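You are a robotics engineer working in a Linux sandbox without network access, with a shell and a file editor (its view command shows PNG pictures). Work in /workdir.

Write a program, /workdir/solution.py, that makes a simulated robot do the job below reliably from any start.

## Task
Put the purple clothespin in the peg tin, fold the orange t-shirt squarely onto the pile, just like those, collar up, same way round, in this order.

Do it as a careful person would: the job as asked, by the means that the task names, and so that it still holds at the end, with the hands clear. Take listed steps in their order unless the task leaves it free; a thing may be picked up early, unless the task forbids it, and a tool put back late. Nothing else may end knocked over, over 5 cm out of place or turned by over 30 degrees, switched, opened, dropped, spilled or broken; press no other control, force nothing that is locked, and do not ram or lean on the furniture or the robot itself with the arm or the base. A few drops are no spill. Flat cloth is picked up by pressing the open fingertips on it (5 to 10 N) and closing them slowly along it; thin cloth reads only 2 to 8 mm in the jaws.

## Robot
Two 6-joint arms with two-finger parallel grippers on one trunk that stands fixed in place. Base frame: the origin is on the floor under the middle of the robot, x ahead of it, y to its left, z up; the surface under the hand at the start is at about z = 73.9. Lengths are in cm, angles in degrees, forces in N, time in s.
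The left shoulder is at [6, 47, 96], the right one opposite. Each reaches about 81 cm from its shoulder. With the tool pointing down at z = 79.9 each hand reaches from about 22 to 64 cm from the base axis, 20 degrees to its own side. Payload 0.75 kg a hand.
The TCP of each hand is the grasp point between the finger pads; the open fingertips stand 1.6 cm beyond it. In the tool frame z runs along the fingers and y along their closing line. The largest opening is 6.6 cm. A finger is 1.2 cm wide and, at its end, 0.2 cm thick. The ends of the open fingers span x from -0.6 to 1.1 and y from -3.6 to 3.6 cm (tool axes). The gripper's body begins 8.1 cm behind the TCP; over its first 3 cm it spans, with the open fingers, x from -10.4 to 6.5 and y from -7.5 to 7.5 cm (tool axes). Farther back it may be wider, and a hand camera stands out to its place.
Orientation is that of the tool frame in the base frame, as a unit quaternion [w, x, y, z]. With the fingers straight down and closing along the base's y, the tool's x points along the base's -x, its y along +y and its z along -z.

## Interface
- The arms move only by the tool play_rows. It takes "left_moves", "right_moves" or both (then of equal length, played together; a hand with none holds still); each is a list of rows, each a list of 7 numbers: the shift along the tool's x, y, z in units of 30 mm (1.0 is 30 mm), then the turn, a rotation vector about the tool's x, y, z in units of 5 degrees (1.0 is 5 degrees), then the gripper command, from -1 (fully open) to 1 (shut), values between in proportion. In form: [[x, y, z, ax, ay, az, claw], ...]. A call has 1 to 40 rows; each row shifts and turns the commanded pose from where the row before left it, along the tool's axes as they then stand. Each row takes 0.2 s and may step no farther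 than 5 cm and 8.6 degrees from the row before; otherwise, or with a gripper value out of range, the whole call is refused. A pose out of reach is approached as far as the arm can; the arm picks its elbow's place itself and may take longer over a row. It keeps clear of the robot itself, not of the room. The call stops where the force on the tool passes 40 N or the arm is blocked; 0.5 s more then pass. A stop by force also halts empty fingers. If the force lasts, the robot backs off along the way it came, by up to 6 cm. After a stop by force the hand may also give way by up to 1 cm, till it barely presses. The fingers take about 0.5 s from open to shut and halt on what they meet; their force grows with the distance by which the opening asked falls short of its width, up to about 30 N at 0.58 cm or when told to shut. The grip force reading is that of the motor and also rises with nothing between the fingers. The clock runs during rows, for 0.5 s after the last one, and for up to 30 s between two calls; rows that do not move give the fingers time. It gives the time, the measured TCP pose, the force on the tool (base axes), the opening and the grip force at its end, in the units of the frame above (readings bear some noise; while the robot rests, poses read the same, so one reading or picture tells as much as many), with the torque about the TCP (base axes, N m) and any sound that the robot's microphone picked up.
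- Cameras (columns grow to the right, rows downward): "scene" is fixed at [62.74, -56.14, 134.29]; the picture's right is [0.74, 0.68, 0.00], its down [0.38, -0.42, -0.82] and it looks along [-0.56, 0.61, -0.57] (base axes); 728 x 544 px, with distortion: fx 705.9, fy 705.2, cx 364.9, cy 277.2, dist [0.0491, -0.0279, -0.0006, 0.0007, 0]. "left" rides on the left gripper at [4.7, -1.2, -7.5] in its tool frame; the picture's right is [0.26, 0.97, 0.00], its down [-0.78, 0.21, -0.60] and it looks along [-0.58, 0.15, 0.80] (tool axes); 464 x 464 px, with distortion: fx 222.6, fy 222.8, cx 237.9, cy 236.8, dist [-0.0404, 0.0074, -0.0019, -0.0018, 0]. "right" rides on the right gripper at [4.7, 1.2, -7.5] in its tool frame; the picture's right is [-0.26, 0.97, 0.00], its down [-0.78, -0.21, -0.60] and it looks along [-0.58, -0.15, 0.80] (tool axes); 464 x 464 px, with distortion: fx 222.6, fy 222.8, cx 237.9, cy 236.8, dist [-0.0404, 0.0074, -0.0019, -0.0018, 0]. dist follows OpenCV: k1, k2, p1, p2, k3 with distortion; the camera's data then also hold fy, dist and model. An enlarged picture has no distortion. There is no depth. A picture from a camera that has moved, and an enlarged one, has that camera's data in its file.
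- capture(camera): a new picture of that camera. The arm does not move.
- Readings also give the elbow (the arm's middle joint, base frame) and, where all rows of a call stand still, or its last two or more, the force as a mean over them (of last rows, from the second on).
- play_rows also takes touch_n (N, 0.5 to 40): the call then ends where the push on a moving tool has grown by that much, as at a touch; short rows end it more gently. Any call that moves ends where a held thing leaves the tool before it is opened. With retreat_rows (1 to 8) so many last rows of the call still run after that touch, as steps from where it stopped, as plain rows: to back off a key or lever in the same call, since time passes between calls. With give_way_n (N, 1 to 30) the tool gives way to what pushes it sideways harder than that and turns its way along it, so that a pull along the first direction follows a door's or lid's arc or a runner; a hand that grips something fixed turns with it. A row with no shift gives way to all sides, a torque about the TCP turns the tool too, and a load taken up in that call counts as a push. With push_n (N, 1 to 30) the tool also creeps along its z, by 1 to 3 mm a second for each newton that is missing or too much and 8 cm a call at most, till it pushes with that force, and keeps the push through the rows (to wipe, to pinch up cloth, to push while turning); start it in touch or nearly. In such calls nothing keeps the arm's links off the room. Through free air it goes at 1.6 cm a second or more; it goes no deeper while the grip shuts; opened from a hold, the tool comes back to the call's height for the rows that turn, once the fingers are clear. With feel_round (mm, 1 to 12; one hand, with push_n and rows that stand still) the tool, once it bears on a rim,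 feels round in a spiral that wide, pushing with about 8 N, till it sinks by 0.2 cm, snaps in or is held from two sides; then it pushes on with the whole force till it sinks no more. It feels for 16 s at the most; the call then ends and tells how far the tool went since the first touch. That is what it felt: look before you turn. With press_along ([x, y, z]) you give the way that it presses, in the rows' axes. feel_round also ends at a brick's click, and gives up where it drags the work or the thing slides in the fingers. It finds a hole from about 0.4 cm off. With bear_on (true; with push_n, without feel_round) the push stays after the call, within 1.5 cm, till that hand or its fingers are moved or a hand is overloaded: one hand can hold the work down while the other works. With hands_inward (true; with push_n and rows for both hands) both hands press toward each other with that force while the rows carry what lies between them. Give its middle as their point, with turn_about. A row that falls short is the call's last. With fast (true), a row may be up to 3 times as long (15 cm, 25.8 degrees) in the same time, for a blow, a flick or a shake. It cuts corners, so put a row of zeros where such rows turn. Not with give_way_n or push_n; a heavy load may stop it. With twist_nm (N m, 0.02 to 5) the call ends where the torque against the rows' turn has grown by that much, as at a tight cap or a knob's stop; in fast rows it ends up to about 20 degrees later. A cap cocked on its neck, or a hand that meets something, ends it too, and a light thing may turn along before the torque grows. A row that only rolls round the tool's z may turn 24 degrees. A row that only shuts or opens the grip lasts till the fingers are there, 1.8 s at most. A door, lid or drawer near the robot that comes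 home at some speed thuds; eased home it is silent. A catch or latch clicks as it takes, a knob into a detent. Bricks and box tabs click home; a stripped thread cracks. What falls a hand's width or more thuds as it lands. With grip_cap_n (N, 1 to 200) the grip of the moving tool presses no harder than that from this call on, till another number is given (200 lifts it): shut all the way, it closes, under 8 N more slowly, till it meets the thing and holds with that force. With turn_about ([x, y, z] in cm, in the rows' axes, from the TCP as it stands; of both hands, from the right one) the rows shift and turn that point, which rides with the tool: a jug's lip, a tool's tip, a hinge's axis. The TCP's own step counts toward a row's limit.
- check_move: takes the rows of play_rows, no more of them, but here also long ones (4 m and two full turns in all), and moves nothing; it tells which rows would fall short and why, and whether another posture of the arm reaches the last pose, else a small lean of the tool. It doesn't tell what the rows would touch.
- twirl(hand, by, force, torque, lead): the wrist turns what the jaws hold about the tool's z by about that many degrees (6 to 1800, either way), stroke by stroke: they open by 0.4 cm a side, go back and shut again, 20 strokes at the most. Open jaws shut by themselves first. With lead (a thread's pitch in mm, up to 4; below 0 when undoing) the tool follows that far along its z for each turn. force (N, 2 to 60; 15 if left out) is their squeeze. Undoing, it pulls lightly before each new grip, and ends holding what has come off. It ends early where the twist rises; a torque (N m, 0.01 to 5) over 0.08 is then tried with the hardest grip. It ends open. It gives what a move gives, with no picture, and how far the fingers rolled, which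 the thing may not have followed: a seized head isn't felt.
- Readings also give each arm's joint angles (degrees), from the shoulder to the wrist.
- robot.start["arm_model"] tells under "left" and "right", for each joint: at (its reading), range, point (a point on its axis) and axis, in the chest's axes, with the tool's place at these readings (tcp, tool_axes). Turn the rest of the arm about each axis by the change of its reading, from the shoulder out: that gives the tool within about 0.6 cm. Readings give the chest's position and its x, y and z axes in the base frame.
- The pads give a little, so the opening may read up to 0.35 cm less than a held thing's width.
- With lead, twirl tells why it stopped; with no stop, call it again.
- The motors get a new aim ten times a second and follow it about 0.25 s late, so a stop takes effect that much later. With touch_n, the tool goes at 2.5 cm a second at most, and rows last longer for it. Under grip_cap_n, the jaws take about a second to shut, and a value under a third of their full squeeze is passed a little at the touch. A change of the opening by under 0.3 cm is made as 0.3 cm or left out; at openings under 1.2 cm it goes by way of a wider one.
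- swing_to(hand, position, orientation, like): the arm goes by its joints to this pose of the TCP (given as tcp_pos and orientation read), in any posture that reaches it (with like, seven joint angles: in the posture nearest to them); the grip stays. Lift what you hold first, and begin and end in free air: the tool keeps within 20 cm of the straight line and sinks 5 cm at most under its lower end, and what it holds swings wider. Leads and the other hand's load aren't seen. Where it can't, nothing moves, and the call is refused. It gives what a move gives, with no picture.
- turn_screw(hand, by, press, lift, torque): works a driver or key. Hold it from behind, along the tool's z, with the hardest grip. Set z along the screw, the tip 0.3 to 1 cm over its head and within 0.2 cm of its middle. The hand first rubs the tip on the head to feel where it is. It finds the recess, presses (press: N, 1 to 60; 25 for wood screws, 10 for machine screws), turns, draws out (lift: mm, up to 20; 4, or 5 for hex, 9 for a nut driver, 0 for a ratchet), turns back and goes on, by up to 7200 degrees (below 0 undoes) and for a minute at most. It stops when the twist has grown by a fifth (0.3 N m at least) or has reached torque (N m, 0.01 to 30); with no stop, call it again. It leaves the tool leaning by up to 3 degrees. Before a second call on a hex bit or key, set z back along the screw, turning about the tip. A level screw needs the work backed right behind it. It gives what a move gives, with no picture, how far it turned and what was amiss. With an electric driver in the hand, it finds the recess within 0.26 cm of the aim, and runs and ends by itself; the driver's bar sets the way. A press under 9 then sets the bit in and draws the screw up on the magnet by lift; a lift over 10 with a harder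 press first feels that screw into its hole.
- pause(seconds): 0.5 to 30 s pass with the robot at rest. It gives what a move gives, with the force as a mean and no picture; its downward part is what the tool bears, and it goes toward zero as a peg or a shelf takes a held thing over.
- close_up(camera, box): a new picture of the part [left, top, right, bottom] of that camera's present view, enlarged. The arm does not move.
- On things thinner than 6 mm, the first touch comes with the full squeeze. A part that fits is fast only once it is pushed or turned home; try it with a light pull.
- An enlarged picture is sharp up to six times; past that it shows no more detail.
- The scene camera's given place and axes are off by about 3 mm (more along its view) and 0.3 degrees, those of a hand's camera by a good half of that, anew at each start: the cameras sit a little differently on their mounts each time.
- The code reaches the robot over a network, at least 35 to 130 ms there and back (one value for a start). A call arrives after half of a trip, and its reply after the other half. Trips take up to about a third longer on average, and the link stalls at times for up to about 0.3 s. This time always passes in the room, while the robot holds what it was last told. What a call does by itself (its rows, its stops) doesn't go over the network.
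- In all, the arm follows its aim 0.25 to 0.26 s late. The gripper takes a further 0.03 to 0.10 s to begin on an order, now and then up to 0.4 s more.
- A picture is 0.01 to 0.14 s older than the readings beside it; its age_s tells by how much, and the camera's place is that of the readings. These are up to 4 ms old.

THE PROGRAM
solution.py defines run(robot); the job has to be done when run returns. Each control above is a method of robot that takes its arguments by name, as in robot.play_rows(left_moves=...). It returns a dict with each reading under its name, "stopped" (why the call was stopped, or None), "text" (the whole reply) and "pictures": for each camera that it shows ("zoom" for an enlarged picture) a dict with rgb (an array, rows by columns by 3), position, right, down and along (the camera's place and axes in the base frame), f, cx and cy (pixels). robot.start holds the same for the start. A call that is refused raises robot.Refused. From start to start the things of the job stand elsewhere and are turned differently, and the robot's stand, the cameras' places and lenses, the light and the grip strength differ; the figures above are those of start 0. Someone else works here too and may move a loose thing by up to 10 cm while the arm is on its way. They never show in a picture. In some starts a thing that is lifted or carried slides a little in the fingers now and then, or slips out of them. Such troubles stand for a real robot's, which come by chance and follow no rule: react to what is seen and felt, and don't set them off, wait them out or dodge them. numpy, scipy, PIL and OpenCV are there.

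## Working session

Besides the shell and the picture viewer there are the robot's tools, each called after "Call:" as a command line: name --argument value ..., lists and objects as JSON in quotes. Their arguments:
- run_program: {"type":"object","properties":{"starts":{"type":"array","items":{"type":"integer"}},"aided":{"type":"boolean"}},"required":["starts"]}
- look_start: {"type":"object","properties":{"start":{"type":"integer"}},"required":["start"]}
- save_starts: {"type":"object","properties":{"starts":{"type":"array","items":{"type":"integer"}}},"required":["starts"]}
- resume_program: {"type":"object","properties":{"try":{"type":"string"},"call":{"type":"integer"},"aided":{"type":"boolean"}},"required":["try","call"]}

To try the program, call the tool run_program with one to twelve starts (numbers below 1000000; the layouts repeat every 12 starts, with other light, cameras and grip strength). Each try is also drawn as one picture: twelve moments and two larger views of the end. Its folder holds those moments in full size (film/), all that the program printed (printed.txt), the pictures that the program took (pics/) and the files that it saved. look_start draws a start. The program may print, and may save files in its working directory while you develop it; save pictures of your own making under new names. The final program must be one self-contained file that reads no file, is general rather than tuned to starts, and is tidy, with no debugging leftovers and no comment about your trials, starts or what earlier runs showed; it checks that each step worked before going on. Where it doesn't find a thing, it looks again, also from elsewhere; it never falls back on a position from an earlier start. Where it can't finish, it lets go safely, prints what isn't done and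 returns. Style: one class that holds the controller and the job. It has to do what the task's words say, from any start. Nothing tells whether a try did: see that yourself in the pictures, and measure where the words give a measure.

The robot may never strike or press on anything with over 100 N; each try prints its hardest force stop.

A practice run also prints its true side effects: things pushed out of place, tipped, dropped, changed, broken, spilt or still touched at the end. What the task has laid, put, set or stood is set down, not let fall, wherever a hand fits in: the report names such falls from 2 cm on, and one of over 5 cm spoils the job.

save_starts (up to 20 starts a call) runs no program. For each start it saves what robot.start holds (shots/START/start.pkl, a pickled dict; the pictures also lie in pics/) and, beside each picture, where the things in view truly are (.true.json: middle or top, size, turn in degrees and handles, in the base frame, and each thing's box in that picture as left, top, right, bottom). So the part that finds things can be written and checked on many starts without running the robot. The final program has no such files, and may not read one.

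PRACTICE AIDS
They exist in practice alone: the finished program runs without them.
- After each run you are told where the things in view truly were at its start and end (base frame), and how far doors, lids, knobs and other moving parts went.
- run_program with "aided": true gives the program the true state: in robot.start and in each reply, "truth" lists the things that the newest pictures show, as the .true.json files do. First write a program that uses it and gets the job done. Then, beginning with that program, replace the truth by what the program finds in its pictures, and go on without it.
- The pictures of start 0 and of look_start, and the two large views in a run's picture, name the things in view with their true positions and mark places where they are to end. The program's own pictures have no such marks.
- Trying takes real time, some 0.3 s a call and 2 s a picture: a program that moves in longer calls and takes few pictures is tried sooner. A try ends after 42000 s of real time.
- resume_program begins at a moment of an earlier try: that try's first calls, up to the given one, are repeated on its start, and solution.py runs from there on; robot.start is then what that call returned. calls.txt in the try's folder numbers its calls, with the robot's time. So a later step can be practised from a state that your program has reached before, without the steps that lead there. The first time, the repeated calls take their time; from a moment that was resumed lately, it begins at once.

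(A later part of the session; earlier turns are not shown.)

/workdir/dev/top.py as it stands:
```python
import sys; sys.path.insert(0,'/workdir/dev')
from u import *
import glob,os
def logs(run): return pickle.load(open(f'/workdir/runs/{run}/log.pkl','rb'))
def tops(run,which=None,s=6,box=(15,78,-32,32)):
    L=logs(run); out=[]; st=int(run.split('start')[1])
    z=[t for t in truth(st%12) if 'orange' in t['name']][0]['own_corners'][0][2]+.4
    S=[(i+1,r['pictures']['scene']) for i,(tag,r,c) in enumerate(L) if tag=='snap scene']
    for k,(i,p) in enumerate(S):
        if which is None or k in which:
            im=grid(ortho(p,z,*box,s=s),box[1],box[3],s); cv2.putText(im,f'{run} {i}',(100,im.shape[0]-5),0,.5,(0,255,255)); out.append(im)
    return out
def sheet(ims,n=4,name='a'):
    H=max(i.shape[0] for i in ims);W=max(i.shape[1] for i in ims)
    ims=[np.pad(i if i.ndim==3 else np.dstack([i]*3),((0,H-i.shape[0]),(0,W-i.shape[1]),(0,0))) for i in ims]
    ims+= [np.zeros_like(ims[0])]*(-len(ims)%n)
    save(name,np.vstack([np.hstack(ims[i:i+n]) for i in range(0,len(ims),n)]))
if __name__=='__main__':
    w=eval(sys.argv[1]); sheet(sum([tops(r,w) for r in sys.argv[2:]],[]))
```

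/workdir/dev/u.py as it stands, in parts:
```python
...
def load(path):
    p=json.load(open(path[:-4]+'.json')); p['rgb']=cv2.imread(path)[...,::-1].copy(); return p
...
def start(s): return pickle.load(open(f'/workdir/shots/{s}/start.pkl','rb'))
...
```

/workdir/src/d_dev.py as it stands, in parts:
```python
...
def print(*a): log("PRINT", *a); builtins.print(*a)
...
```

```bash
cd /workdir; cat src/a_head.py
```

```text
"""Put the purple clothespin in the peg tin, then fold the orange t-shirt onto the pile.

Lengths are in cm and angles in degrees. A hand's place is that of its fingertips. A flat
thing's pose is (x, y, yaw); in its own axes u runs towards the collar and v to the left.
"""
import cv2
import numpy as np
from scipy.optimize import least_squares
from scipy.spatial.transform import Rotation

SIDE = {"left": 1, "right": -1}
HAND = {1: "left", -1: "right"}
SHOULDER = {hand: np.array([6., 47. * side, 96.]) for hand, side in SIDE.items()}
DOWN = Rotation.from_matrix(np.diag([-1., 1., -1.]))
UP = np.array([0., 0., 1.])
LEVEL = np.array([1., 1., 0.])
TIP = 1.6                                   # from the TCP to the fingertips
OPEN = 6.6
UPPER_ARM, FOREARM, WRIST = 30.6, 29.9, 21.6
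FLAT_SIDE = [(0, 16.65), (26.5, 16.65), (24.9, 20.3), (34.4, 25.5), (40.8, 14)]
COLLAR = [(43.8, 6.6), (45, 5.3), (43.5, 0), (45, -5.3), (43.8, -6.6)]
NECK = 43.5                                 # from the hem to the back of the collar
PILE_LENGTH, PILE_WIDTH, PILE_HEIGHT = 21.4, 18.9, 4.1
PACKET_EDGE = np.array([.8, 1.8])           # heights at which a folded shirt's outline shows
CORNERS = np.array([(-1, 1), (1, 1), (1, -1), (-1, -1)])
TIN_RADIUS, TIN_HEIGHT = 5.15, 4.


# ---------------------------------------------------------------- geometry

def heading(angle):
    return np.array([np.cos(np.radians(angle)), np.sin(np.radians(angle)), 0.])


def angle_of(vector):
    return np.degrees(np.arctan2(vector[1], vector[0]))


def wrapped(angle, period=360.):
    return (angle + period / 2) % period - period / 2


def placed(pose, points):
    """Points (u, v) of a flat thing in the base frame, at height 0."""
    axes = np.array([heading(pose[2]), heading(pose[2] + 90)])
    return np.asarray(points, float) @ axes + [pose[0], pose[1], 0.]


def pose_of(points):
    """The middle of the points and the heading of their long axis."""
    middle = points.mean(0)
    return np.r_[middle[:2], angle_of(np.linalg.svd(points - middle, full_matrices=False)[2][0])]


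def shirt_outline(shape):
    """shape: the hem's pose, then a side and its half widths at hem and shoulder per fold."""
    sides = {1: FLAT_SIDE, -1: FLAT_SIDE}
    for side, at_hem, at_shoulder in np.reshape(shape[3:], (-1, 3)):
        sides[round(side)] = [(0, at_hem), (46.3 - .38 * at_shoulder, at_shoulder)]
    return placed(shape, sides[1] + COLLAR + [(u, -v) for u, v in sides[-1][::-1]])


def packet_outline(shape):
    """shape: the pose of a folded shirt's middle, its length up to the neck, and its width."""
    end, edge = shape[3] / 2, shape[4] / 2
    collar = [(u - NECK + end, v) for u, v in COLLAR]
    return placed(shape, [(-end, edge), (end - .7, edge), *collar, (end - .7, -edge), (-end, -edge)])


def skewed_outline(shape):
    """shape: a folded shirt's corners, from the fold's left end round by the collar."""
    corners = np.c_[np.reshape(shape, (4, 2)), np.zeros(4)]
    top = *(corners[1, :2] + corners[2, :2]) / 2, angle_of(corners[1] - corners[2]) - 90
    return np.vstack([corners[:2], placed(top, np.subtract(COLLAR, (NECK - .7, 0))), corners[2:]])


def tin_outline(middle):
    return np.array([[*middle, 0.] + TIN_RADIUS * heading(a) for a in range(0, 360, 20)])


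def outside(points, outline):
    """Level distance of the points from an outline, negative within it."""
    a = outline[:, :2]
    edge = np.roll(a, -1, 0) - a
    d = points[:, None, :2] - a
    along = np.clip((d * edge).sum(-1) / (edge * edge).sum(-1), 0, 1)
    distance = np.linalg.norm(d - along[..., None] * edge, axis=-1).min(1)
    spans = (d[..., 1] >= 0) != (d[..., 1] >= edge[:, 1])
    before = (d[..., 0] * edge[:, 1] < d[..., 1] * edge[:, 0]) == (edge[:, 1] > 0)
    return np.where((spans & before).sum(1) % 2, -distance, distance)


def curve(start, start_heading, end, end_heading, count):
    """Points and headings along a smooth curve between two level poses."""
    t = np.linspace(0, 1, count + 1)[1:, None]
    chord = end - start
    a, b = (np.linalg.norm(chord) * heading(h) for h in (start_heading, end_heading))
    c2, c3 = 3 * chord - 2 * a - b, a + b - 2 * chord
    return start + a * t + c2 * t**2 + c3 * t**3, angle_of((a + 2 * c2 * t + 3 * c3 * t**2).T)


def leaned(turn, lean, toward):
    """The orientation with its fingers swung by lean toward that heading."""
    return Rotation.from_rotvec(np.radians(lean) * heading(toward - 90)) * turn


def tool(yaw=0., lean=0., toward=0.):
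    """Fingers down, the camera looking along yaw and the jaws closing across it."""
    return leaned(Rotation.from_euler("z", yaw, degrees=True) * DOWN, lean, toward)


def azimuth(hand, tip):
    return angle_of(tip - SHOULDER[hand])


def spare_reach(hand, tip, turn):
    wrist = tip - WRIST * turn.apply(UP) - SHOULDER[hand]
    out, up = np.hypot(wrist[0], wrist[1]), wrist[2]
    lowest = np.radians(10.)
    if np.arctan2(up, out) > lowest:
        return UPPER_ARM + FOREARM - np.hypot(out, up)
    return FOREARM - np.hypot(max(out - UPPER_ARM * np.cos(lowest), 0), up - UPPER_ARM * np.sin(lowest))


def reaching(hand, tip, turn, spare=.6, toward=None):
    """The orientation, leaned no more than the arm needs to get there."""
    toward = azimuth(hand, tip) if toward is None else toward
    for lean in np.arange(0, 50, .5):
        result = leaned(turn, lean, toward)
        if spare_reach(hand, tip, result) >= spare:
            break
    return result


def base_lean(tip):
    """How far the fingers must point back for the gripper to clear the robot's base."""
    return np.clip((27. - tip[0]) * 5, 0, 28)


# ---------------------------------------------------------------- pictures

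def lens(picture):
    matrix = np.array([[picture["f"], 0, picture["cx"]],
                       [0, picture.get("fy", picture["f"]), picture["cy"]], [0, 0, 1.]])
    return matrix, np.array(picture.get("dist", np.zeros(5)), float)


def axes_of(picture):
    return np.array([picture["right"], picture["down"], picture["along"]], float)


def sample(picture, image, points):
    """What the image shows at a grid of points; 0 where they are out of view."""
    local = (points - picture["position"]) @ axes_of(picture).T
    x, y = (local[..., i] / np.maximum(local[..., 2], 1e-3) for i in (0, 1))
    matrix, (k1, k2, p1, p2, k3) = lens(picture)
    r = np.minimum(x * x + y * y, 3)
    gain = 1 + k1 * r + k2 * r**2 + k3 * r**3
    column = matrix[0, 0] * (x * gain + 2 * p1 * x * y + p2 * (r + 2 * x * x)) + matrix[0, 2]
    row = matrix[1, 1] * (y * gain + p1 * (r + 2 * y * y) + 2 * p2 * x * y) + matrix[1, 2]
    column, row = (np.where(r < 3, c, -9).astype(np.float32) for c in (column, row))
    return cv2.remap(image, column, row, cv2.INTER_LINEAR)


def table_grid(height, step):
    x, y = np.mgrid[18:78:step, -72:72:step]
    return np.dstack([x, y, np.full_like(x, height)])


def morphed(mask, operation, size):
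    return cv2.morphologyEx(mask.astype(np.uint8), operation, np.ones((size, size), np.uint8))


def colour_masks(picture):
    """The picture's pixels sorted by their tint against that of the table."""
    logs = np.log(cv2.GaussianBlur(picture["rgb"].astype(np.float32), (0, 0), .8) + 6)
    seen = sample(picture, logs, table_grid(74., .5)).reshape(-1, 3)
    seen = seen[seen.min(1) > 1]
    if not len(seen):
        seen = logs.reshape(-1, 3)
    pale = seen.min(1)
    logs -= np.median(seen[pale > np.percentile(pale, 95) - .25], 0)
    red, blue, light = logs[..., 0] - logs[..., 1], logs[..., 2] - logs[..., 1], logs.max(-1)
    strong = red[(red > .33) & (light > -.5)]
    orange = red > .68 * (np.median(strong) if len(strong) > 200 else .45)
    teal = blue > .25 * red + .07
    masks = {"shirt": (orange & (blue < 0) & (light > -1.1)) | ((blue < -.5) & (light > -.15)),
             "peg": (blue > .2) & (red > .03) & (light > -1.) | (blue > .34) & (red > .08),
             "tin": (red < -.13) & ~teal,
             "pile": (red < -.28) & teal,
             "dark": morphed((light < -.8) & (abs(red) < .17), cv2.MORPH_OPEN, 5),
             "plain": morphed((light > -.8) & (abs(red) < .15) & (abs(blue) < .2), cv2.MORPH_OPEN, 3)}
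    return {name: mask.astype(np.uint8) for name, mask in masks.items()}


def patches(view, thing, height, least, most):
    """The thing's colour patches of that area in cm², largest first, as points at that height."""
    step = .2
    grid = table_grid(height, step)
    mask = sample(view, view[thing] * 255, grid) > 127
    count, labels = cv2.connectedComponents(morphed(mask, cv2.MORPH_DILATE, 13))
    found = [grid[mask & (labels == i)] for i in range(1, count)]
    return sorted((p for p in found if least <= len(p) * step**2 <= most), key=len, reverse=True)


def border_rays(view, thing):
    """Rays through the thing's border, leaving out where an arm or the frame cuts it."""
    contours, _ = cv2.findContours(morphed(view[thing], cv2.MORPH_OPEN, 3),
                                   cv2.RETR_EXTERNAL, cv2.CHAIN_APPROX_NONE)
    ground = view["plain"] | view["pile"] if thing == "shirt" else view["plain"]
    free = morphed(ground, cv2.MORPH_DILATE, 9) > morphed(view["dark"], cv2.MORPH_DILATE, 9)
    free[:3] = free[-3:] = free[:, :3] = free[:, -3:] = False
    pixels = [p for c in contours if len(c) > 50 for p in c[:, 0] if free[p[1], p[0]]]
    if not pixels:
        return np.zeros((0, 3))
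    flat = cv2.undistortPoints(np.array(pixels, float)[:, None], *lens(view))[:, 0]
    rays = np.c_[flat, np.ones(len(flat))] @ axes_of(view)
    return rays[rays[:, 2] < -.2]


def hits(eye, rays, height):
    return eye + rays * ((height - eye[2]) / rays[:, 2:])


def fit(views, thing, outline, guess, spread, heights, window=13., least_x=0.):
    """Fit outline(shape) to the thing's border, allowing each camera its own small error.

    Gives the shape, each camera's angular error, the share of the outline that was seen,
    and the share of the border that lies well outside the outline.
    """
    guess, size = np.array(guess, float), len(guess)
    borders = []
    for view in views:
        rays = border_rays(view, thing)
        points = hits(view["position"], rays, np.mean(heights))
        near = (abs(outside(points, outline(guess))) < window) & (points[:, 0] > least_x)
        _, spaced = np.unique(np.round(points[near, :2] / .8), axis=0, return_index=True)
        borders.append(rays[near][spaced])

    def seen(x):
        layers = [[] for _ in heights]
        for view, rays, error in zip(views, borders, x[size:].reshape(-1, 6)):
            turn = Rotation.from_rotvec(np.radians(error[:3])).as_matrix()
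            eye = view["pivot"] + turn @ (view["position"] - view["pivot"]) + error[3:]
            for layer, height in zip(layers, heights):
                layer.append(hits(eye, rays @ turn.T, height))
        points = np.array([np.vstack(layer) for layer in layers])
        misses = np.array([outside(layer, outline(x[:size])) for layer in points])
        return points[misses.argmin(0), np.arange(points.shape[1])], misses.min(0)

    def residuals(x, scale):
        misses = seen(x)[1]
        return np.r_[np.sign(misses) * scale * np.sqrt(np.log1p((misses / scale)**2)) / .6, (x - prior) / doubt]

    x = prior = np.r_[guess, np.zeros(6 * len(views))]
    doubt = np.concatenate([spread] + [np.repeat(view["doubt"], 3) for view in views])
    for scale in (4., .6):
        x = least_squares(residuals, x, args=(scale,), x_scale=doubt, max_nfev=20).x
    points, misses = seen(x)
    if len(points) < 8:
        return guess, np.zeros((len(views), 3)), 0., 0.
    corners = outline(x[:size])
    rim = np.vstack([np.linspace(a, b, int(np.linalg.norm(b - a)) + 1, endpoint=False)
                     for a, b in zip(corners, np.roll(corners, -1, 0))])
    covered = np.linalg.norm((rim[rim[:, 0] > least_x, None] - points)[..., :2], axis=-1).min(1) < 1.3
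    return x[:size], x[size:].reshape(-1, 6)[:, :3], covered.mean(), (misses > 2.5).mean()


def landmark_shift(picture, outline, at, search=3.5, window=3.2, step=.1):
    """How far the cloth's outline round a landmark lies from its expected place, and whether it matches."""
    n, k = int((window + search) / step), int(window / step)
    a, b = np.mgrid[-n:n + 1, -n:n + 1] * step
    image = sample(picture, picture["rgb"], at + np.dstack([a, b, 0 * a]))
    logs, light = np.log(image.astype(np.float32) + 6), image.max(-1)
    redness = cv2.GaussianBlur(logs[..., 0] - .7 * logs[..., 1] - .3 * logs[..., 2], (0, 0), 1)
    lit = light >= .5 * np.percentile(light, 90)
    low, high = np.percentile(redness[lit], [8, 92])
    cloth = (redness > low + max(.17, .45 * (high - low))) & (light > 45)
    label = np.where(cloth, 1., -1. * morphed(lit | cloth, cv2.MORPH_ERODE, 5)).astype(np.float32)
    disc = np.hypot(a, b)[n - k:n + k + 1, n - k:n + k + 1] <= window
    known = cv2.matchTemplate(abs(label), disc.astype(np.float32), cv2.TM_CCORR)
    scores = []
    for yaw in (0, -5, 5, -10, 10):
        corners = Rotation.from_euler("z", yaw, degrees=True).apply(outline - at)[:, 1::-1] / step + k
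        inside = cv2.fillPoly(np.zeros(disc.shape, np.uint8), [np.round(corners * 16).astype(np.int32)], 1, shift=4)
        match = cv2.matchTemplate(label, ((inside * 2. - 1) * disc).astype(np.float32), cv2.TM_CCORR)
        scores.append((match - .85 * known) / disc.sum() - .003 * (a * a + b * b)[k:-k, k:-k] - .001 * abs(yaw))
    _, i, j = np.unravel_index(np.argmax(scores), np.shape(scores))
    return np.array([i - n + k, j - n + k, 0]) * step, np.max(scores) > .02
```

```bash
cd /workdir; cat src/b_ctl.py; cat src/d_dev.py; cat src/mk.py
```

```text
class Laundry:
    """The controller and the job."""

    def __init__(self, robot):
        self.robot = robot
        self.reading = robot.start
        self.aim = {hand: self.pose(hand) for hand in SIDE}
        self.gap = dict.fromkeys(SIDE, OPEN)
        self.table = 73.9       # as told, until it has been touched
        self.squint = {}        # each hand camera's angular error, in its arm's axes
        self.free = 1           # the side away from the pile
        self.tin = self.pile = self.shirt = self.packet = None

    # ------------------------------------------------------------ moving

    def pose(self, hand):
        w, x, y, z = self.reading[hand + "_orientation"]
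        turn = Rotation.from_quat([x, y, z, w])
        return np.array(self.reading[hand + "_tcp_pos"], float) + TIP * turn.apply(UP), turn

    def tip(self, hand):
        return self.pose(hand)[0]

    def at(self, pose, u, v, height=0.):
        return placed(pose, (u, v)) + (self.table + height) * UP

    def holds(self, *hands, width=.08):
        gaps = [(self.reading[h + "_finger_gap"], self.reading[h + "_grasp_force"]) for h in hands]
        return all(gap >= width and (force >= 3 or gap >= .3) for gap, force in gaps)

    def rows(self, hand, path):
        tip, turn = self.aim[hand]
        tcp, rows = tip - TIP * turn.apply(UP), []
        for tip, new_turn, gap in path:
            new_tcp = tip - TIP * new_turn.apply(UP)
            shift, twist = turn.inv().apply(new_tcp - tcp), (turn.inv() * new_turn).as_rotvec()
            rows.append(np.r_[shift / 3, np.degrees(twist) / 5, np.clip(1 - 2 * gap / OPEN, -1, 1)].tolist())
            tcp, turn = new_tcp, new_turn
        return rows

    def play(self, paths, **options):
        """Play each hand's rows of (tip, turn, gap); False if they were cut short."""
        for first in range(0, max(map(len, paths.values())), 40):
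            parts = {hand: path[first:first + 40] for hand, path in paths.items()}
            moves = {hand + "_moves": self.rows(hand, part) for hand, part in parts.items()}
            self.reading = self.robot.play_rows(**moves, **options)
            lags = {hand: self.tip(hand) - part[-1][0] for hand, part in parts.items()}
            cut_short = self.reading["stopped"] or ("hand out of reach" in self.reading["text"]
                                                    and max(map(np.linalg.norm, lags.values())) > 2)
            for hand, lag in lags.items():
                tip, turn, self.gap[hand] = parts[hand][-1]
                if cut_short:
                    tip, turn = self.pose(hand)
                elif "push_n" in options:
                    way = turn.apply(options["press_along"])
                    tip = tip + way * (lag @ way + .1 * options["push_n"])
                elif lag[2] < 0 or self.reading[hand + "_force"][2] < 2:
                    tip = tip + (lag[2] - np.clip(lag[2], -.6, .2)) * UP
                self.aim[hand] = tip, turn
            if cut_short:
                return False
        return True

    def move(self, ways, step=4., rest=0, **options):
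        """Move hands together through waypoints (tip, turn, gap); what is left out stays."""
        paths = {hand: [(*self.aim[hand], self.gap[hand])] for hand in ways}
        for stops in zip(*ways.values()):
            legs, count = {}, 1
            for hand, stop in zip(ways, stops):
                last = paths[hand][-1]
                tip, turn, gap = (old if new is None else new for new, old in zip([*stop, None, None], last))
                turn = reaching(hand, tip, turn, .3)
                shift, twist = tip - last[0], (turn * last[1].inv()).as_rotvec()
                legs[hand] = last, shift, twist, gap
                count = max(count, np.linalg.norm(shift) / step, np.degrees(np.linalg.norm(twist)) / 8.3)
            for hand, (last, shift, twist, gap) in legs.items():
                paths[hand] += [(last[0] + t * shift, Rotation.from_rotvec(t * twist) * last[1], gap)
                                for t in np.linspace(0, 1, int(np.ceil(count)) + 1)[1:]]
        return self.play({hand: path[1:] + path[-1:] * rest for hand, path in paths.items()}, **options)

    def settle(self, goals, axes=1., tries=2):
        """Make up for the way by which the soft joints trail their aim."""
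        for _ in range(tries):
            errors = {hand: (goal - self.tip(hand)) * axes for hand, goal in goals.items()}
            ways = {hand: [(self.aim[hand][0] + .9 * error,)] for hand, error in errors.items()
                    if .35 < np.linalg.norm(error) < 4}
            if not ways or not self.move(ways, step=1.5):
                return

    def pushing(self, hands, force):
        down = np.mean([self.aim[hand][1].inv().apply(-UP) for hand in hands], 0)
        return {"push_n": force, "press_along": (down / np.linalg.norm(down)).tolist()}

    def press(self, hands, force=5):
        """Sink until the fingertips bear on what is under them."""
        for count in [5] + [3] * 9:
            before = {hand: self.tip(hand)[2] for hand in hands}
            self.play({h: [(*self.aim[h], self.gap[h])] * count for h in hands}, **self.pushing(hands, force))
            hands = [h for h in hands if self.reading[h + "_force"][2]
                     < np.interp(before[h] - self.tip(h)[2], [.05, .2, .6], [1.5, 3.5, 4.5])]
            if not hands:
                return

    def ease_off(self, hand, clearance):
        """Rise from a press until the fingertips are just clear."""
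        height = self.tip(hand)[2] + clearance
        for step in [.5] + [.3] * 7:
            self.move({hand: [(self.aim[hand][0] + step * UP,)]})
            if self.tip(hand)[2] >= height and self.reading[hand + "_force"][2] < 1.5:
                return

    def rise(self, hands, height):
        ways = {hand: [(self.aim[hand][0] * LEVEL + (self.table + height) * UP,)] for hand in hands
                if self.aim[hand][0][2] < self.table + height - 1}
        if ways:
            self.move(ways)

    def park(self, *hands):
        self.rise(hands, 10)
        self.move({h: [(np.array([36, 38 * SIDE[h], self.table + 26]), tool(), OPEN)] for h in hands})

    def carry(self, ways, committed=None):
        """Carry cloth through the waypoints, passing over any that an arm falls short of.

        If a hand loses it before the waypoint committed, it is taken back the same way and the
        result is False; later it falls into place. Without committed, a loss ends the move.
        """
        hand, first = next(iter(ways)), 0
        while first < len(ways[hand]):
            arrived = self.move({h: way[first:] for h, way in ways.items()}, step=2.5, rest=1)
            reached = first + np.argmin([np.linalg.norm(stop[0] - self.tip(hand)) for stop in ways[hand][first:]])
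            if not self.holds(*ways):
                onward = committed is not None and reached >= committed
                if committed is not None:
                    self.move({h: way[reached::1 if onward else -1] for h, way in ways.items()}, step=2.5)
                return onward
            if "force" in (self.reading["stopped"] or ""):
                raise RuntimeError("something is in the arm's way")
            first = len(ways[hand]) if arrived else reached + 1
        return True

    def let_go(self, sweeps, gap=1.3):
        """Open a little and draw the fingers off the cloth along each hand's sweep."""
        self.move({hand: [(None, None, gap)] * 2 + [(self.aim[hand][0] + sweep,),
                                                    (self.aim[hand][0] + 1.15 * sweep + 4 * UP,)]
                   for hand, sweep in sweeps.items()}, step=1.3)

    # ------------------------------------------------------------ looking

    def picture(self, camera):
        """A new picture, with the camera's known error taken out and the doubt that remains."""
        picture = dict(self.robot.capture(camera=camera)["pictures"][camera])
        eye = np.array(picture["position"], float)
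        picture.update(position=eye, pivot=eye, doubt=(.3, .3))
        if camera in SIDE:
            picture.update(pivot=self.tip(camera), doubt=(4., .5))
        if camera in self.squint:
            tip = self.tip(camera)
            arm = Rotation.from_euler("z", azimuth(camera, tip), degrees=True)
            turn = Rotation.from_rotvec(np.radians(arm.apply(self.squint[camera])))
            picture.update({axis: turn.apply(picture[axis]) for axis in ("right", "down", "along")},
                           position=tip + turn.apply(eye - tip), doubt=(.8, .4))
        return picture

    def view(self, camera):
        picture = self.picture(camera)
        return {**picture, **colour_masks(picture)}

    def find(self, thing, height, least, most):
        """The points of the thing's largest patch, looking from more and more places."""
        for spot in (None, (38, 38), (30, 18), (44, 52), (27, 45)):
            if spot:
                self.rise(SIDE, 14)
                self.move({hand: [(np.array([spot[0], spot[1] * side, self.table + 26]), tool(), OPEN)]
                           for hand, side in SIDE.items()}, rest=1)
            found = [patch for camera in ("scene", *SIDE)
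                     for patch in patches(self.view(camera), thing, self.table + height, least, most)]
            if found:
                return max(found, key=len)
        raise RuntimeError(f"the {thing} is nowhere to be seen")

    def look_down(self, hand, pose, height):
        self.rise([hand], 14)
        self.move({hand: [(self.at(pose, -3, 0, height), tool(pose[2] - 15 * SIDE[hand], -12, pose[2]), OPEN)]}, rest=1)
        return self.view(hand)

    def survey(self):
        """Views of the middle of the table from all three cameras."""
        self.rise(SIDE, 9)
        self.move({hand: [(np.array([37, 19 * side, self.table + 25]), tool(-40 * side), OPEN)]
                   for hand, side in SIDE.items()}, rest=1)
        return [self.view(camera) for camera in (*SIDE, "scene")]

    # ------------------------------------------------------------ the clothespin

    def see_tin(self, views):
        """Update the tin's place; False if too little of it shows."""
        found = [patch for view in views for patch in patches(view, "tin", self.table + 2.5, 20, 260)]
        if not found:
            return False
        middle, _, covered, _ = fit(views, "tin", tin_outline, max(found, key=len).mean(0)[:2], [4, 4],
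                                    self.table + np.linspace(.2, TIN_HEIGHT, 3), 5)
        self.tin = np.r_[middle, 0.]
        return covered > .25

    def pick_peg(self, hand, peg):
        """Close in on the peg, looking again on the way, and lift it."""
        yaw = azimuth(hand, self.at(peg, 0, 0))
        for height in (10, 4, 4, 4):
            yaw += wrapped(peg[2] - yaw, 180)
            tip = self.at(peg, 0, 0, height)
            self.move({hand: [(tip, tool(yaw, base_lean(tip), 180), OPEN)]}, rest=1)
            found = patches(self.view(hand), "peg", self.table + .8, 2.5, 30)
            if not found:
                return False
            peg = pose_of(found[0])
            if height < 5 and np.linalg.norm(peg[:2] - tip[:2]) < 1.5 and abs(wrapped(peg[2] - yaw, 180)) < 20:
                break
        else:
            return False
        tip = self.at(peg, 0, 0, 2.5)
        self.move({hand: [(tip, tool(yaw + wrapped(peg[2] - yaw, 180), base_lean(tip), 180), 4.2)]})
        self.settle({hand: tip}, LEVEL)
        self.press([hand])
        touched = self.tip(hand)[2] - 2.1 * abs(self.pose(hand)[1].apply([0, 1, 0])[2])
        if abs(touched - self.table) < 2:
            self.table = touched - .1
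        self.ease_off(hand, .25)
        self.move({hand: [(None, None, 0.)]}, rest=5, grip_cap_n=15)
        self.rise([hand], 9)
        return self.holds(hand, width=.6)

    def set_peg_down(self, hand, tip):
        """Lower the peg till it touches and leave it; False if it is caught up too high."""
        self.move({hand: [(self.aim[hand][0] * LEVEL + (tip[2] + 2) * UP,)]}, step=1.5)
        self.settle({hand: tip}, LEVEL, 1)
        self.press([hand])
        down = self.tip(hand)[2] < tip[2] + 1.6
        if down:
            self.move({hand: [(self.aim[hand][0] + .6 * UP, None, 2.8)]}, rest=2)
        self.rise([hand], 10)
        return down

    def lay_peg_in_tin(self, hand):
        for _ in range(5):
            tip = self.at(self.tin, 0, 0, 9.5)
            self.move({hand: [(tip, tool(0, base_lean(tip), 180))]}, rest=1)
            if not self.holds(hand, width=.6):
                return False
            if not (self.see_tin([self.view(hand)]) or self.see_tin([self.view("scene")])):
                self.move({hand: [(np.array([34, tip[1], self.table + 28]), tool(0, 15, 180))]}, rest=1)
                self.see_tin([self.view(hand), self.view("scene")])
            elif np.linalg.norm(self.tin[:2] - tip[:2]) < 2.5:
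                tip = self.at(self.tin, 0, 0, 6.5)
                self.move({hand: [(tip,)]})
                self.settle({hand: tip}, LEVEL)
                if self.holds(hand, width=.6) and self.set_peg_down(hand, self.at(self.tin, 0, 0, .4)):
                    return True
        raise RuntimeError("the clothespin does not go into the tin")

    def pass_peg_on(self, hand):
        """Leave the peg where the other hand reaches it; gives its pose, or None if it was lost."""
        between = np.array([36., 0., self.table])
        self.move({hand: [(between + 7 * UP, tool())]})
        held = self.holds(hand, width=.6)
        if held and not self.set_peg_down(hand, between):
            raise RuntimeError("there is no room to pass the clothespin on")
        self.park(hand)
        return between * LEVEL if held else None

    def put_peg_away(self):
        self.tin = np.r_[self.find("tin", 2.5, 30, 260).mean(0)[:2], 0.]
        tin_hand, passed = HAND[1 if self.tin[1] > 0 else -1], None
        for _ in range(8):
            peg, passed = pose_of(self.find("peg", .8, 2.5, 30)) if passed is None else passed, None
            if np.linalg.norm(peg[:2] - self.tin[:2]) < TIN_RADIUS - 1:
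                return
            near = np.linalg.norm(peg[:2] - SHOULDER[tin_hand][:2]) < 59
            hand = tin_hand if near or peg[1] * SIDE[tin_hand] > 0 else HAND[-SIDE[tin_hand]]
            if self.tip(HAND[-SIDE[hand]])[1] * SIDE[hand] > -35:
                self.park(HAND[-SIDE[hand]])
            if not self.pick_peg(hand, peg):
                self.move({hand: [(self.aim[hand][0] * LEVEL + (self.table + 22) * UP, None, OPEN)]}, rest=1)
            elif hand != tin_hand:
                passed = self.pass_peg_on(hand)
            elif self.lay_peg_in_tin(hand):
                view = self.view(hand)
                self.see_tin([view])
                if all(np.linalg.norm(patch.mean(0)[:2] - self.tin[:2]) < TIN_RADIUS - 1
                       for patch in patches(view, "peg", self.table + 1.2, 1.5, 30)):
                    return
        raise RuntimeError("the clothespin could not be carried to the tin")



# ---- development wrapper
import pickle, sys, time, base64, builtins, traceback
np.set_printoptions(suppress=True, precision=1, linewidth=250)
LOG = []; RAW = []
def log(*a): LOG.append(' '.join(' '.join(str(x) for x in a).split()))
def print(*a): log("PRINT", *a); builtins.print(*a)
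_fit, _lm = fit, landmark_shift
def slim(v): return {k: (cv2.imencode(".jpg", v[k], [1, 97, cv2.IMWRITE_JPEG_SAMPLING_FACTOR, 0x111111])[1] if k == "rgb" else v[k]) for k in v if k not in ("shirt", "peg", "tin", "pile", "dark", "plain")}
def fit(views, thing, outline, guess, *a, **kw):
    r = _fit(views, thing, outline, guess, *a, **kw); log("FIT", thing, r[0], f"cov {r[2]:.2f} out {r[3]:.2f}", "guess", np.array(guess, float)[:3])
    RAW.append(("fit", dict(views=[slim(v) for v in views], thing=thing, outline=outline.__name__, guess=guess, args=a, kw=kw, res=r))); return r
def landmark_shift(p, outline, at, *a):
    r = _lm(p, outline, at, *a); log("LM", r[0][:2], "" if r[1] else "NOMATCH"); RAW.append(("lm", dict(p=slim(p), outline=outline, at=at, args=a, res=r))); return r
class Spy:
    def __init__(s, robot): s.r = robot; s.start = robot.start; s.Refused = robot.Refused; s.n = BASE; s.job = None; s.t0 = time.time(); s.seen = {}
    def __getattr__(s, name):
        def call(**k):
            f = sys._getframe(1); names = []
            while f and f.f_code.co_name != "work": names.append(f.f_code.co_name); f = f.f_back
            names = [n for n in names if n not in ("play", "move", "<listcomp>", "<genexpr>", "go", "view", "picture")]
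            r = getattr(s.r, name)(**k); s.n += 1; RAW.append((s.n, {a: b for a, b in r.items() if a != 'pictures'} | ({'pic': slim(r['pictures'][k['camera']])} if name == 'capture' else {})))
            t = f"{s.n} {'<'.join(names[:2])} {k.get('camera', '')} t={r.get('time_s', '')} {r.get('stopped') or ''}"
            if name == "play_rows":
                s.job.reading = r
                for h in SIDE:
                    if h + "_moves" in k:
                        p, R = s.job.pose(h); t += f" | {h[0]} {p} d={p - s.job.ends[h]} l={np.degrees(np.arccos(min(1, -R.apply(UP)[2]))):.0f} F={np.round(r[h + '_force']).astype(int)} g={r[h + '_finger_gap']}/{r[h + '_grasp_force']:.0f}"
                t += "".join(" !! " + x[:5] + x[51:130] for x in r["text"].split("\n") if "out of reach" in x)
                t += " ".join(x for x in r["text"].split("\n") if "sound" in x.lower() or "heard" in x)
            log(t)
            for x in r.get("truth", []):
                if x["name"] == "orange t-shirt": d = f"mid {x['centre']} own {np.array(x['own_corners'])} neck {x['neck']} top {x['top_z']} Q {np.array(x['corners'])}"
                elif "centre" in x and "yaw" in x: d = f"{x['centre']} {x['yaw']}"
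                else: continue
                key = x["name"] + (str(x["foot_top_z"][1] - x["foot_top_z"][0] > 2.25) if "folded" in x["name"] else "")
                if s.seen.get(key) != d: s.seen[key] = d; log("TRUE", x["name"], d)
            return r
        return call
class Dev(Laundry):
    def play(self, paths, **o):
        self.ends = {h: p[-1][0] for h, p in paths.items()}
        return super().play(paths, **o)
    def steps(self):
        def wrap(i, f):
            def go():
                STATES[i] = (self.robot.n, pickle.dumps({k: v for k, v in self.__dict__.items() if k not in ("robot", "ends")} | {"reading": {k: v for k, v in self.reading.items() if k not in ("pictures", "truth", "arm_model")}, "aim": {h: (a[0], a[1].as_quat()) for h, a in self.aim.items()}}))
                log("STAGE", i, f.__name__, "call", self.robot.n, "table", round(self.table, 2), "squint", *self.squint.values(), f"w={time.time() - self.robot.t0:.0f}"); f()
            return go
        return [(n, wrap(i, f)) for i, (n, f) in enumerate(super().steps())][FIRST:LAST + 1]
STATES = {}
def run(robot):
    spy = Spy(robot); state = STATE and pickle.loads(base64.b64decode(STATE))
    if state: spy.start = state["reading"]
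    job = spy.job = Dev(spy)
    if state: job.__dict__.update(state); job.aim = {h: (a[0], Rotation.from_quat(a[1])) for h, a in job.aim.items()}
    try: job.work()
    except Exception: print(traceback.format_exc()[-600:])
    finally:
        open("log.txt", "w").write("\n".join(LOG) + "\n"); pickle.dump(RAW, open("raw.pkl", "wb")); pickle.dump(STATES, open("states.pkl", "wb"))
"""mk.py final | mk.py dev [LAST] | mk.py RUN STAGE [LAST]"""
import sys,pickle,base64,os
a=sys.argv[1:]; S=''.join(open('/workdir/src/'+f).read() for f in('a_head.py','b_ctl.py','c_job.py'))
open('/workdir/src/core.py','w').write(S)
if a[0]!='final':
    S+=open('/workdir/src/d_dev.py').read()
    if a[0]=='dev': S+=f"BASE=0;FIRST=0;LAST={a[1] if a[1:] else 99};STATE=None\n"
    else:
        n,st=pickle.load(open(f'/workdir/runs/{a[0]}/states.pkl','rb'))[int(a[1])]; print('resume at call',n)
        S+=f"BASE={n};FIRST={a[1]};LAST={a[2] if a[2:] else 99};STATE={base64.b64encode(st)!r}\n"
    if os.environ.get('X'): S+=open('/workdir/src/'+os.environ['X']).read()
open('/workdir/solution.py','w').write(S); compile(S,'s','exec')
```

```bash
cd /workdir; cat dev/sq.py; cat dev/lg.sh; cat dev/ed.py; cat dev/st.py; ls runs | tail -30; python3 dev/sq.py 048; python3 dev/sq.py 049
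```

```text
"""sq.py RUNNO [last]: every fit of the last stage (or first and last)"""
from st import *
T=[]
for r in runs(sys.argv[1]):
    I=stage_items(r); t=p=None; rows=[]
    g=pickle.loads(pickle.load(open(f'/workdir/runs/{r}/states.pkl','rb'))[6][1])['pile'] if 6 in I else None
    for k,v in I.get(6,[]):
        if isinstance(k,int): t=tr(v,'orange') or t; p=max([x for x in (tr(v,'folded'),p) if x],key=lambda x:x['centre'][2],default=None)
        if k=='fit' and v['thing']=='shirt':
            q=v['res'][0]; A=np.array([core.heading(g[2]),core.heading(g[2]+90)])[:,:2]; C=(q.reshape(4,2)-g[:2])@A.T
            o=f"{r[9:]:>7} fit "+' '.join(f'{a:.1f},{b:.1f}' for a,b in C)
            if t: Q=loc(t['corners'],p); Q=Q[np.argsort(-np.arctan2(Q[:,1],Q[:,0]))]; o+=f" | neck {loc(t['neck'],p)[:2]} top {t['top_z']-p['foot_top_z'][1]:.1f} Q "+' '.join(f'{a:.1f},{b:.1f}' for a,b,_ in Q)
            im=aligned(dec(v['views'][-1]),g,np.mean(v['args'][1]),266,16); cv2.putText(im,f'{r} #{len(rows)}',(3,14),0,.5,(0,0,255))
            cv2.polylines(im,[((16-core.packet_outline([0,0,0,*g[3:]])[:,1::-1])*266/32).round().astype(np.int32)],True,(255,255,255)); rows.append((o,im))
    if sys.argv[2:]: rows=rows[:1]+rows[1:][-1:]
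    for o,im in rows: print(o); T.append(im)
sheet(T,6)
#!/bin/bash
# lg.sh RUN FROMSTAGE TOSTAGE [T]
awk -v a=$2 -v b=$3 '/^STAGE/{s=$2} s>=a&&s<=b' /workdir/runs/$1/log.txt | grep -v " t=$" | { if [ -z "$4" ]; then grep -v "^TRUE"; else sed 's/ Q \[.*//'; fi; } | sed 's/\[ /[/g; s/\. / /g; s/\.\]/]/g; s/-0 /0 /g; s/<[a-z_]*//' | cut -c1-230
def ed(f,*pairs):
    p='/workdir/src/'+f; s=open(p).read()
    for a,b in zip(pairs[::2],pairs[1::2]):
        if isinstance(a,tuple):
            i=s.index(a[0]); j=s.index(a[1],i+1); s=s[:i]+b+s[j:]
        else:
            assert s.count(a)==1,(s.count(a),a); s=s.replace(a,b)
    open(p,'w').write(s)
"""st.py RUNNO STAGES : last fit of each stage, + truth of sleeve/hem corners in the neck's frame"""
from ev import *
def stage_items(r):
    S=pickle.load(open(f'/workdir/runs/{r}/states.pkl','rb')); b={k:v[0] for k,v in S.items()}; out={}; n=0
    for k,v in raw(r):
        if isinstance(k,int): n=k
        out.setdefault(max(s for s in b if b[s]<n or s==min(b)),[]).append((k,v))
    return out
if __name__=='__main__':
    T=[]; stages=list(map(int,sys.argv[2].split(',')))
    for r in runs(sys.argv[1]):
        I=stage_items(r); line=r[9:]
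        for s in range(2,7):
            if s not in I: continue
            F=[v for k,v in I[s] if k=='fit']; R=[tr(v,'orange') for k,v in I[s] if isinstance(k,int) and tr(v,'orange')]
            if not F: continue
            x=F[-1]['res'][0]
            if s in stages: T.append(tile(F[-1],f'{r[9:]} s{s}',px=266 if len(stages)>1 else 400))
            if s==2: line+=f' yaw {x[2]:.0f} w {x[4:6]} {x[7:9]}'
            if s==3: line+=f' size {x[3:5]}'
            if R and s!=4:
                d=np.array(R[-1]['own_corners'])-R[-1]['neck']; L=np.c_[d@core.heading(x[2]),d@core.heading(x[2]+90)]
                line+=f' |{s} '+' '.join(f'{a:.0f},{b:.0f}' for a,b in L)
        print(line)
    sheet(T,6 if len(stages)>1 else 4)
043_start1210
043_start1211
044_start1204
045_start2400
045_start2401
045_start2402
045_start2403
045_start2404
045_start2405
045_start2406
045_start2407
045_start2408
045_start2409
045_start2410
045_start2411
046_start2411
047_start15608
047_start270009
047_start360000
047_start371005
047_start39610
047_start410003
047_start48002
047_start593007
047_start61204
047_start725009
047_start83406
047_start940015
048_start270009
049_start270009
 270009 fit -13.3,7.8 7.2,8.9 7.2,-9.6 -7.8,-10.4 | neck [ 8.9 -0.5] top 4.6 Q -13.6,6.7 7.4,9.1 8.1,-10.2 -8.1,-10.1
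 270009 fit -12.8,7.9 7.1,8.6 4.8,-10.8 -10.3,-9.3 | neck [ 7.5 -1.8] top 3.9 Q -13.9,6.7 7.3,7.9 5.5,-11.7 -10.3,-9.8
 270009 fit -12.9,7.6 7.2,8.9 8.2,-9.9 -8.4,-10.6 | neck [ 9.5 -0.6] top 3.8 Q -13.3,6.6 7.6,9.2 9.1,-9.5 -9.3,-10.0
 270009 fit -12.7,7.8 6.9,8.3 4.5,-12.2 -10.6,-8.9 | neck [ 7.2 -2.7] top 3.8 Q -13.8,6.5 7.0,7.5 5.7,-12.1 -10.8,-10.0
 270009 fit -12.2,5.2 6.8,9.8 9.5,-10.7 -7.7,-11.0 | neck [10.1 -1. ] top 3.6 Q -12.6,4.6 8.2,8.4 11.2,-10.5 -7.5,-11.9
 270009 fit -12.2,7.4 7.5,9.4 8.4,-10.7 -9.3,-9.3 | neck [ 9.7 -0.9] top 3.5 Q -12.7,7.4 8.6,8.9 9.1,-11.0 -9.8,-9.7
 270009 fit -13.3,7.8 7.2,8.9 7.1,-9.6 -7.7,-10.5 | neck [ 8.9 -0.5] top 4.6 Q -13.6,6.7 7.4,9.1 8.1,-10.2 -8.1,-10.1
 270009 fit -12.0,8.3 9.4,9.0 7.8,-9.3 -7.8,-10.3 | neck [10.5 -0.3] top 5.0 Q -12.0,7.7 9.5,9.7 8.7,-10.0 -7.5,-10.4
```

```bash
cd /workdir; cat dev/pv.py; dev/lg.sh 047_start270009 5 6 | head -70
```

```text
"""pv.py RUN call,call,... : the pictures taken at those calls"""
from ev import *
W=dict((k,v) for k,v in raw(sys.argv[1]) if isinstance(k,int)); T=[]
for n in map(int,sys.argv[2].split(',')):
    im=cv2.resize(dec(W[n]['pic'])['rgb'],(400,400)); cv2.putText(im,str(n),(3,14),0,.5,(0,0,255)); T.append(im)
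sheet(T,4)
STAGE 5 stack_packet call 188 table 74.45 squint [1.1 -2 1.6] [0 2.4 -3.2] w=1970
189 park t=225.2 | l [36.1 38.2 100.6] d=[0.1 0.2 0.2] l=1 F=[2 1 1] g=6.57/0
190 look_down t=227.6 | r [39.4 14.4 96.1] d=[-0.3 0 -0.4] l=36 F=[-2 -3 0] g=6.59/0 !! rightrm can: row 9 (row 9: the arm is stretched; short by 0.5 cm and 1.0 degrees)
192 look_down t=229.0 | r [39.7 14.4 85.3] d=[0 0 -0.1] l=30 F=[0 0 0] g=6.59/0
FIT shirt [43.7 16.7 11.1 20.6 19.3] cov 0.68 out 0.00 guess [42.6 14.9 9.4]
194 scoop t=231.0 | r [46.5 7.9 78.8] d=[0 0.2 0.9] l=48 F=[0 1 0] g=6.01/0
195 press t=232.6 | r [46.4 7.7 77 ] d=[-0.1 0 -1.5] l=48 F=[-1 -1 1] g=6.01/0
196 press t=233.7 | r [46.4 7.8 76.9] d=[-0.1 0 0.3] l=48 F=[-4 -7 8] g=5.96/0
197 scoop t=235.7 | r [46.4 12 77.2] d=[0.9 -0.9 0.7] l=48 F=[-3 -6 4] g=6.01/0
198 scoop t=237.7 | r [45.8 12.4 76.5] d=[-0.8 1.2 1 ] l=49 F=[0 3 5] g=0.95/33
199 carry t=246.3 | r [54.6 -43.1 86.2] d=[0.4 6 6.1] l=3 F=[3 0 -1] g=0.9/32
200 carry t=248.0 | r [54.3 -48.5 80.9] d=[0.1 0.6 0.9] l=3 F=[0 1 1] g=0.9/32
201 settle t=248.8 | r [54.2 -48.7 80.4] d=[0.1 0.9 0.5] l=3 F=[2 1 3] g=0.9/32
202 tow_onto_pile t=251.1 | r [53.1 -50.9 85.3] d=[-0.7 0.7 -1.6] l=4 F=[0 0 -3] g=5.0/0
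STAGE 6 square_up call 202 table 74.45 squint [1.1 -2 1.6] [0 2.4 -3.2] w=2371
203 pat t=259.3 | r [50 -49 84.6] d=[-0.6 0.3 -0.4] l=2 F=[1 0 -1] g=2.51/0
204 rise t=260.0 | r [50 -49 87.9] d=[-0.7 0.3 -0.5] l=2 F=[-1 0 -1] g=2.51/0
205 look_down t=261.4 | r [50.2 -42.9 90 ] d=[-0.5 0.3 0.5] l=13 F=[-4 0 0] g=6.58/0
207 look_down t=262.8 | r [50.4 -42.9 97.7] d=[-0.3 0.3 -0.8] l=14 F=[-1 0 0] g=6.58/0
FIT shirt [51.9 -44.3 -6.7 19 18.4] cov 0.82 out 0.00 guess [53.7 -43.7 -9.5]
PRINT Stopped because the t-shirt does not lie square on the pile Not done: making it smooth and square there
```

```bash
cd /workdir/dev; python3 pv.py 047_start270009 191,193,206,208; ./lg.sh 047_start270009 3 4 | grep -E "FIT|STAGE"
```

```text
STAGE 3 fold_in_half call 141 table 74.45 squint [1.1 -2 1.6] [0 2.4 -3.2] w=1104
FIT shirt [37.7 4.3 183.8 21.3 18.7] cov 1.00 out 0.00 guess [36.3 3.2 183.1]
STAGE 4 turn_packet call 167 table 74.45 squint [1.1 -2 1.6] [0 2.4 -3.2] w=1524
FIT pile [53.7 -43.7 -9.5 20.8 18.1] cov 0.99 out 0.00 guess [53.9 -43.5 -8.7]
FIT shirt [42.6 14.9 9.4 21.4 19 ] cov 0.97 out 0.00 guess [43.3 14.7 15 ]
```

View /workdir/pics/a.png

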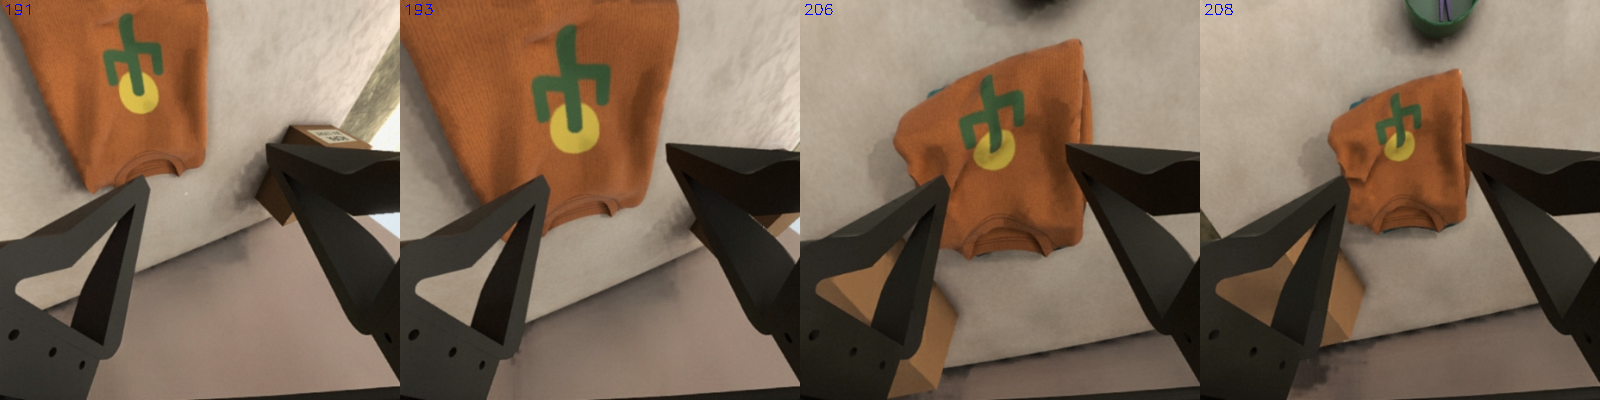

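```bash
cd /workdir; python3 -c "
import pickle,glob
s=pickle.load(open(glob.glob('shots/*/start.pkl')[0],'rb'))
for h in ('left','right'):
    m=s['arm_model'][h]
    print(h,[j['range'] for j in (m['joints'] if 'joints' in m else m)] if True else '')
"; cat src/x_t.py; sed -n 1,40p dev/ev.py
```

```text
def zoom(s, c, name, half=14):
    p = s.robot.r.capture(camera="left")["pictures"]["left"]; l = axes_of(p) @ (c - p["position"])
    x, y, r = p["cx"] + p["f"] * l[0] / l[2], p["cy"] + p["f"] * l[1] / l[2], p["f"] * half / l[2]
    z = s.robot.r.close_up(camera="left", box=[int(np.clip(q, 0, 463)) for q in (x - r, y - .75 * r, x + r, y + .75 * r)])["pictures"]["zoom"]
    cv2.imwrite(f"z{name}.png", z["rgb"][..., ::-1])
def smooth_pile(s):
    Laundry.smooth_pile(s)
    s.move({"left": [(np.array([58, -2, s.table + 12]), tool(-105, 45, -85), OPEN)]})
    zoom(s, s.at(s.pile, 0, 4, 6), "50")
    turn = tool(s.pile[2])
    for P in ([(-8.8, -5.5), (-8.8, 0), (-8.8, 5.5)], [(4, 5), (-2, 5), (3, 0)]):
        for u, v in P:
            spot = s.at(s.pile, u, v, PILE_HEIGHT)
            s.move({"right": [(spot + height * UP, turn, 2.8) for height in (6.5, .5, .5, 6.5)]}, step=1.6)
        zoom(s, s.at(s.pile, 0, 4, 6), f"6{int(u > 0)}")
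    s.see_packet(s.pile, [s.look_down("right", s.pile, height) for height in (15, 24)], PILE_HEIGHT)
Dev.smooth_pile = smooth_pile
"""ev.py RUNNO : final views + truth in the pile's frame"""
import sys; sys.path[:0]=['/workdir/dev','/workdir/src']
from fv import *
import glob,os,re
np.set_printoptions(suppress=True,precision=1,linewidth=200)
def runs(no): return sorted((os.path.basename(d) for n in no.split(',') for d in glob.glob(f'/workdir/runs/{n}_*')),key=lambda r:(r[:3],int(r.split('start')[1])))
def tr(v,name):
    c=[t for t in v.get('truth',[]) if t['name'].startswith(name) and 'centre' in t]
    return max(c,key=lambda t:t['centre'][2]) if c else None
def loc(P,pile):
    th=pile['yaw']+90; d=np.array(P,float)-pile['centre']
    return np.stack([d@core.heading(th),d@core.heading(th+90),np.array(P)[...,2]-pile['foot_top_z'][1]],-1)
def aligned(v,pose,z,px=400,half=17):
    a,b=np.mgrid[half:-half:px*1j,half:-half:px*1j]
    X=core.placed(pose,np.dstack([a,b]))+[0,0,z]
    return core.sample(v,v['rgb'],X)
if __name__=='__main__':
    T=[]
    for r in runs(sys.argv[1]):
        W=raw(r); R=[v for k,v in W if isinstance(k,int)]; F=[f for k,f in W if k=='fit']
        s=[tr(v,'orange') for v in R if tr(v,'orange')]; p=[tr(v,'folded') for v in R if tr(v,'folded')]
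        if s and p:
            s=s[-1];p=p[-1]; Q=loc(s['corners'],p); Q=Q[np.argsort(np.arctan2(Q[:,1],Q[:,0]))]
            print(r[4:],'mid',loc(s['centre'],p),'neck',loc(s['neck'],p)[:2],'top',round(s['top_z']-p['foot_top_z'][1],1),'Q',*Q[:,:2])
        im=aligned(dec(F[-1]['views'][-1]),F[-1]['guess'],np.mean(F[-1]['args'][1])); cv2.putText(im,r,(3,14),0,.5,(0,0,255)); T.append(im)
    sheet(T,4)Traceback (most recent call last):
  File "<string>", line 6, in <module>
    print(h,[j['range'] for j in (m['joints'] if 'joints' in m else m)] if True else '')
             ~^^^^^^^^^
TypeError: string indices must be integers, not 'str'
```

```bash
cd /workdir; python3 -c "
import pickle,glob
s=pickle.load(open(glob.glob('shots/*/start.pkl')[0],'rb'))
print(s['arm_model'][-1200:])
"; cat dev/fv.py | head -40
```

```text
"""fv.py RUN[:i,j..] ... : ortho mosaics of the fits"""
import sys; sys.path[:0]=['/workdir/dev','/workdir/src']
from u import *
from top import sheet
import core
def raw(run): return pickle.load(open(f'/workdir/runs/{run}/raw.pkl','rb'))
def dec(v): return {**v,'rgb':cv2.imdecode(v['rgb'],1)}
def tile(f,label='',half=None,px=400,cam=None):
    out=getattr(core,f['outline'])(f['res'][0]); c=(out.max(0)+out.min(0))/2
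    half=half or max((out.max(0)-out.min(0))[:2])/2+6; s=px/2/half; z=np.mean(f['args'][1])
    box=(c[0]-half,c[0]+half,c[1]-half,c[1]+half)
    V=[dec(v) for v in f['views']]
    ims=[ortho(v,z,*box,s=s) for v in V]
    if len(ims)==3:
        if cam is not None: im=ims[cam]
        else:
            sc=[((i[...,0].astype(int)-i[...,2])>50).sum() for i in ims]; im=ims[int(np.argmax(sc))]
    else: im=ims[0]
    im=grid(im,box[1],box[3],s)
    P=np.c_[(box[3]-out[:,1])*s,(box[1]-out[:,0])*s].round().astype(np.int32)
    cv2.polylines(im,[P],True,(0,0,255),1); cv2.putText(im,label,(30,im.shape[0]-5),0,.45,(0,0,255))
    return im
if __name__=='__main__':
    T=[]
    for a in sys.argv[1:]:
        run,_,w=a.partition(':'); F=[f for k,f in raw(run) if k=='fit' and f['thing']!='tin']
        for i in (map(int,w.split(',')) if w else range(len(F))): T.append(tile(F[i],f'{run} {i}'))
    sheet(T,4)Traceback (most recent call last):
  File "<string>", line 4, in <module>
    print(s['arm_model'][-1200:])
          ~~~~~~~~~~~~~~^^^^^^^^
KeyError: slice(-1200, None, None)
```

```bash
cd /workdir; python3 -c "
import pickle,glob,re
s=pickle.load(open(glob.glob('shots/*/start.pkl')[0],'rb'))
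print(re.findall(r\"range': (\[[^\]]*\])\",str(s['arm_model'])))
"
```

```text
['[[-175.0, 175.0]', '[[-175.0, 175.0]']
```

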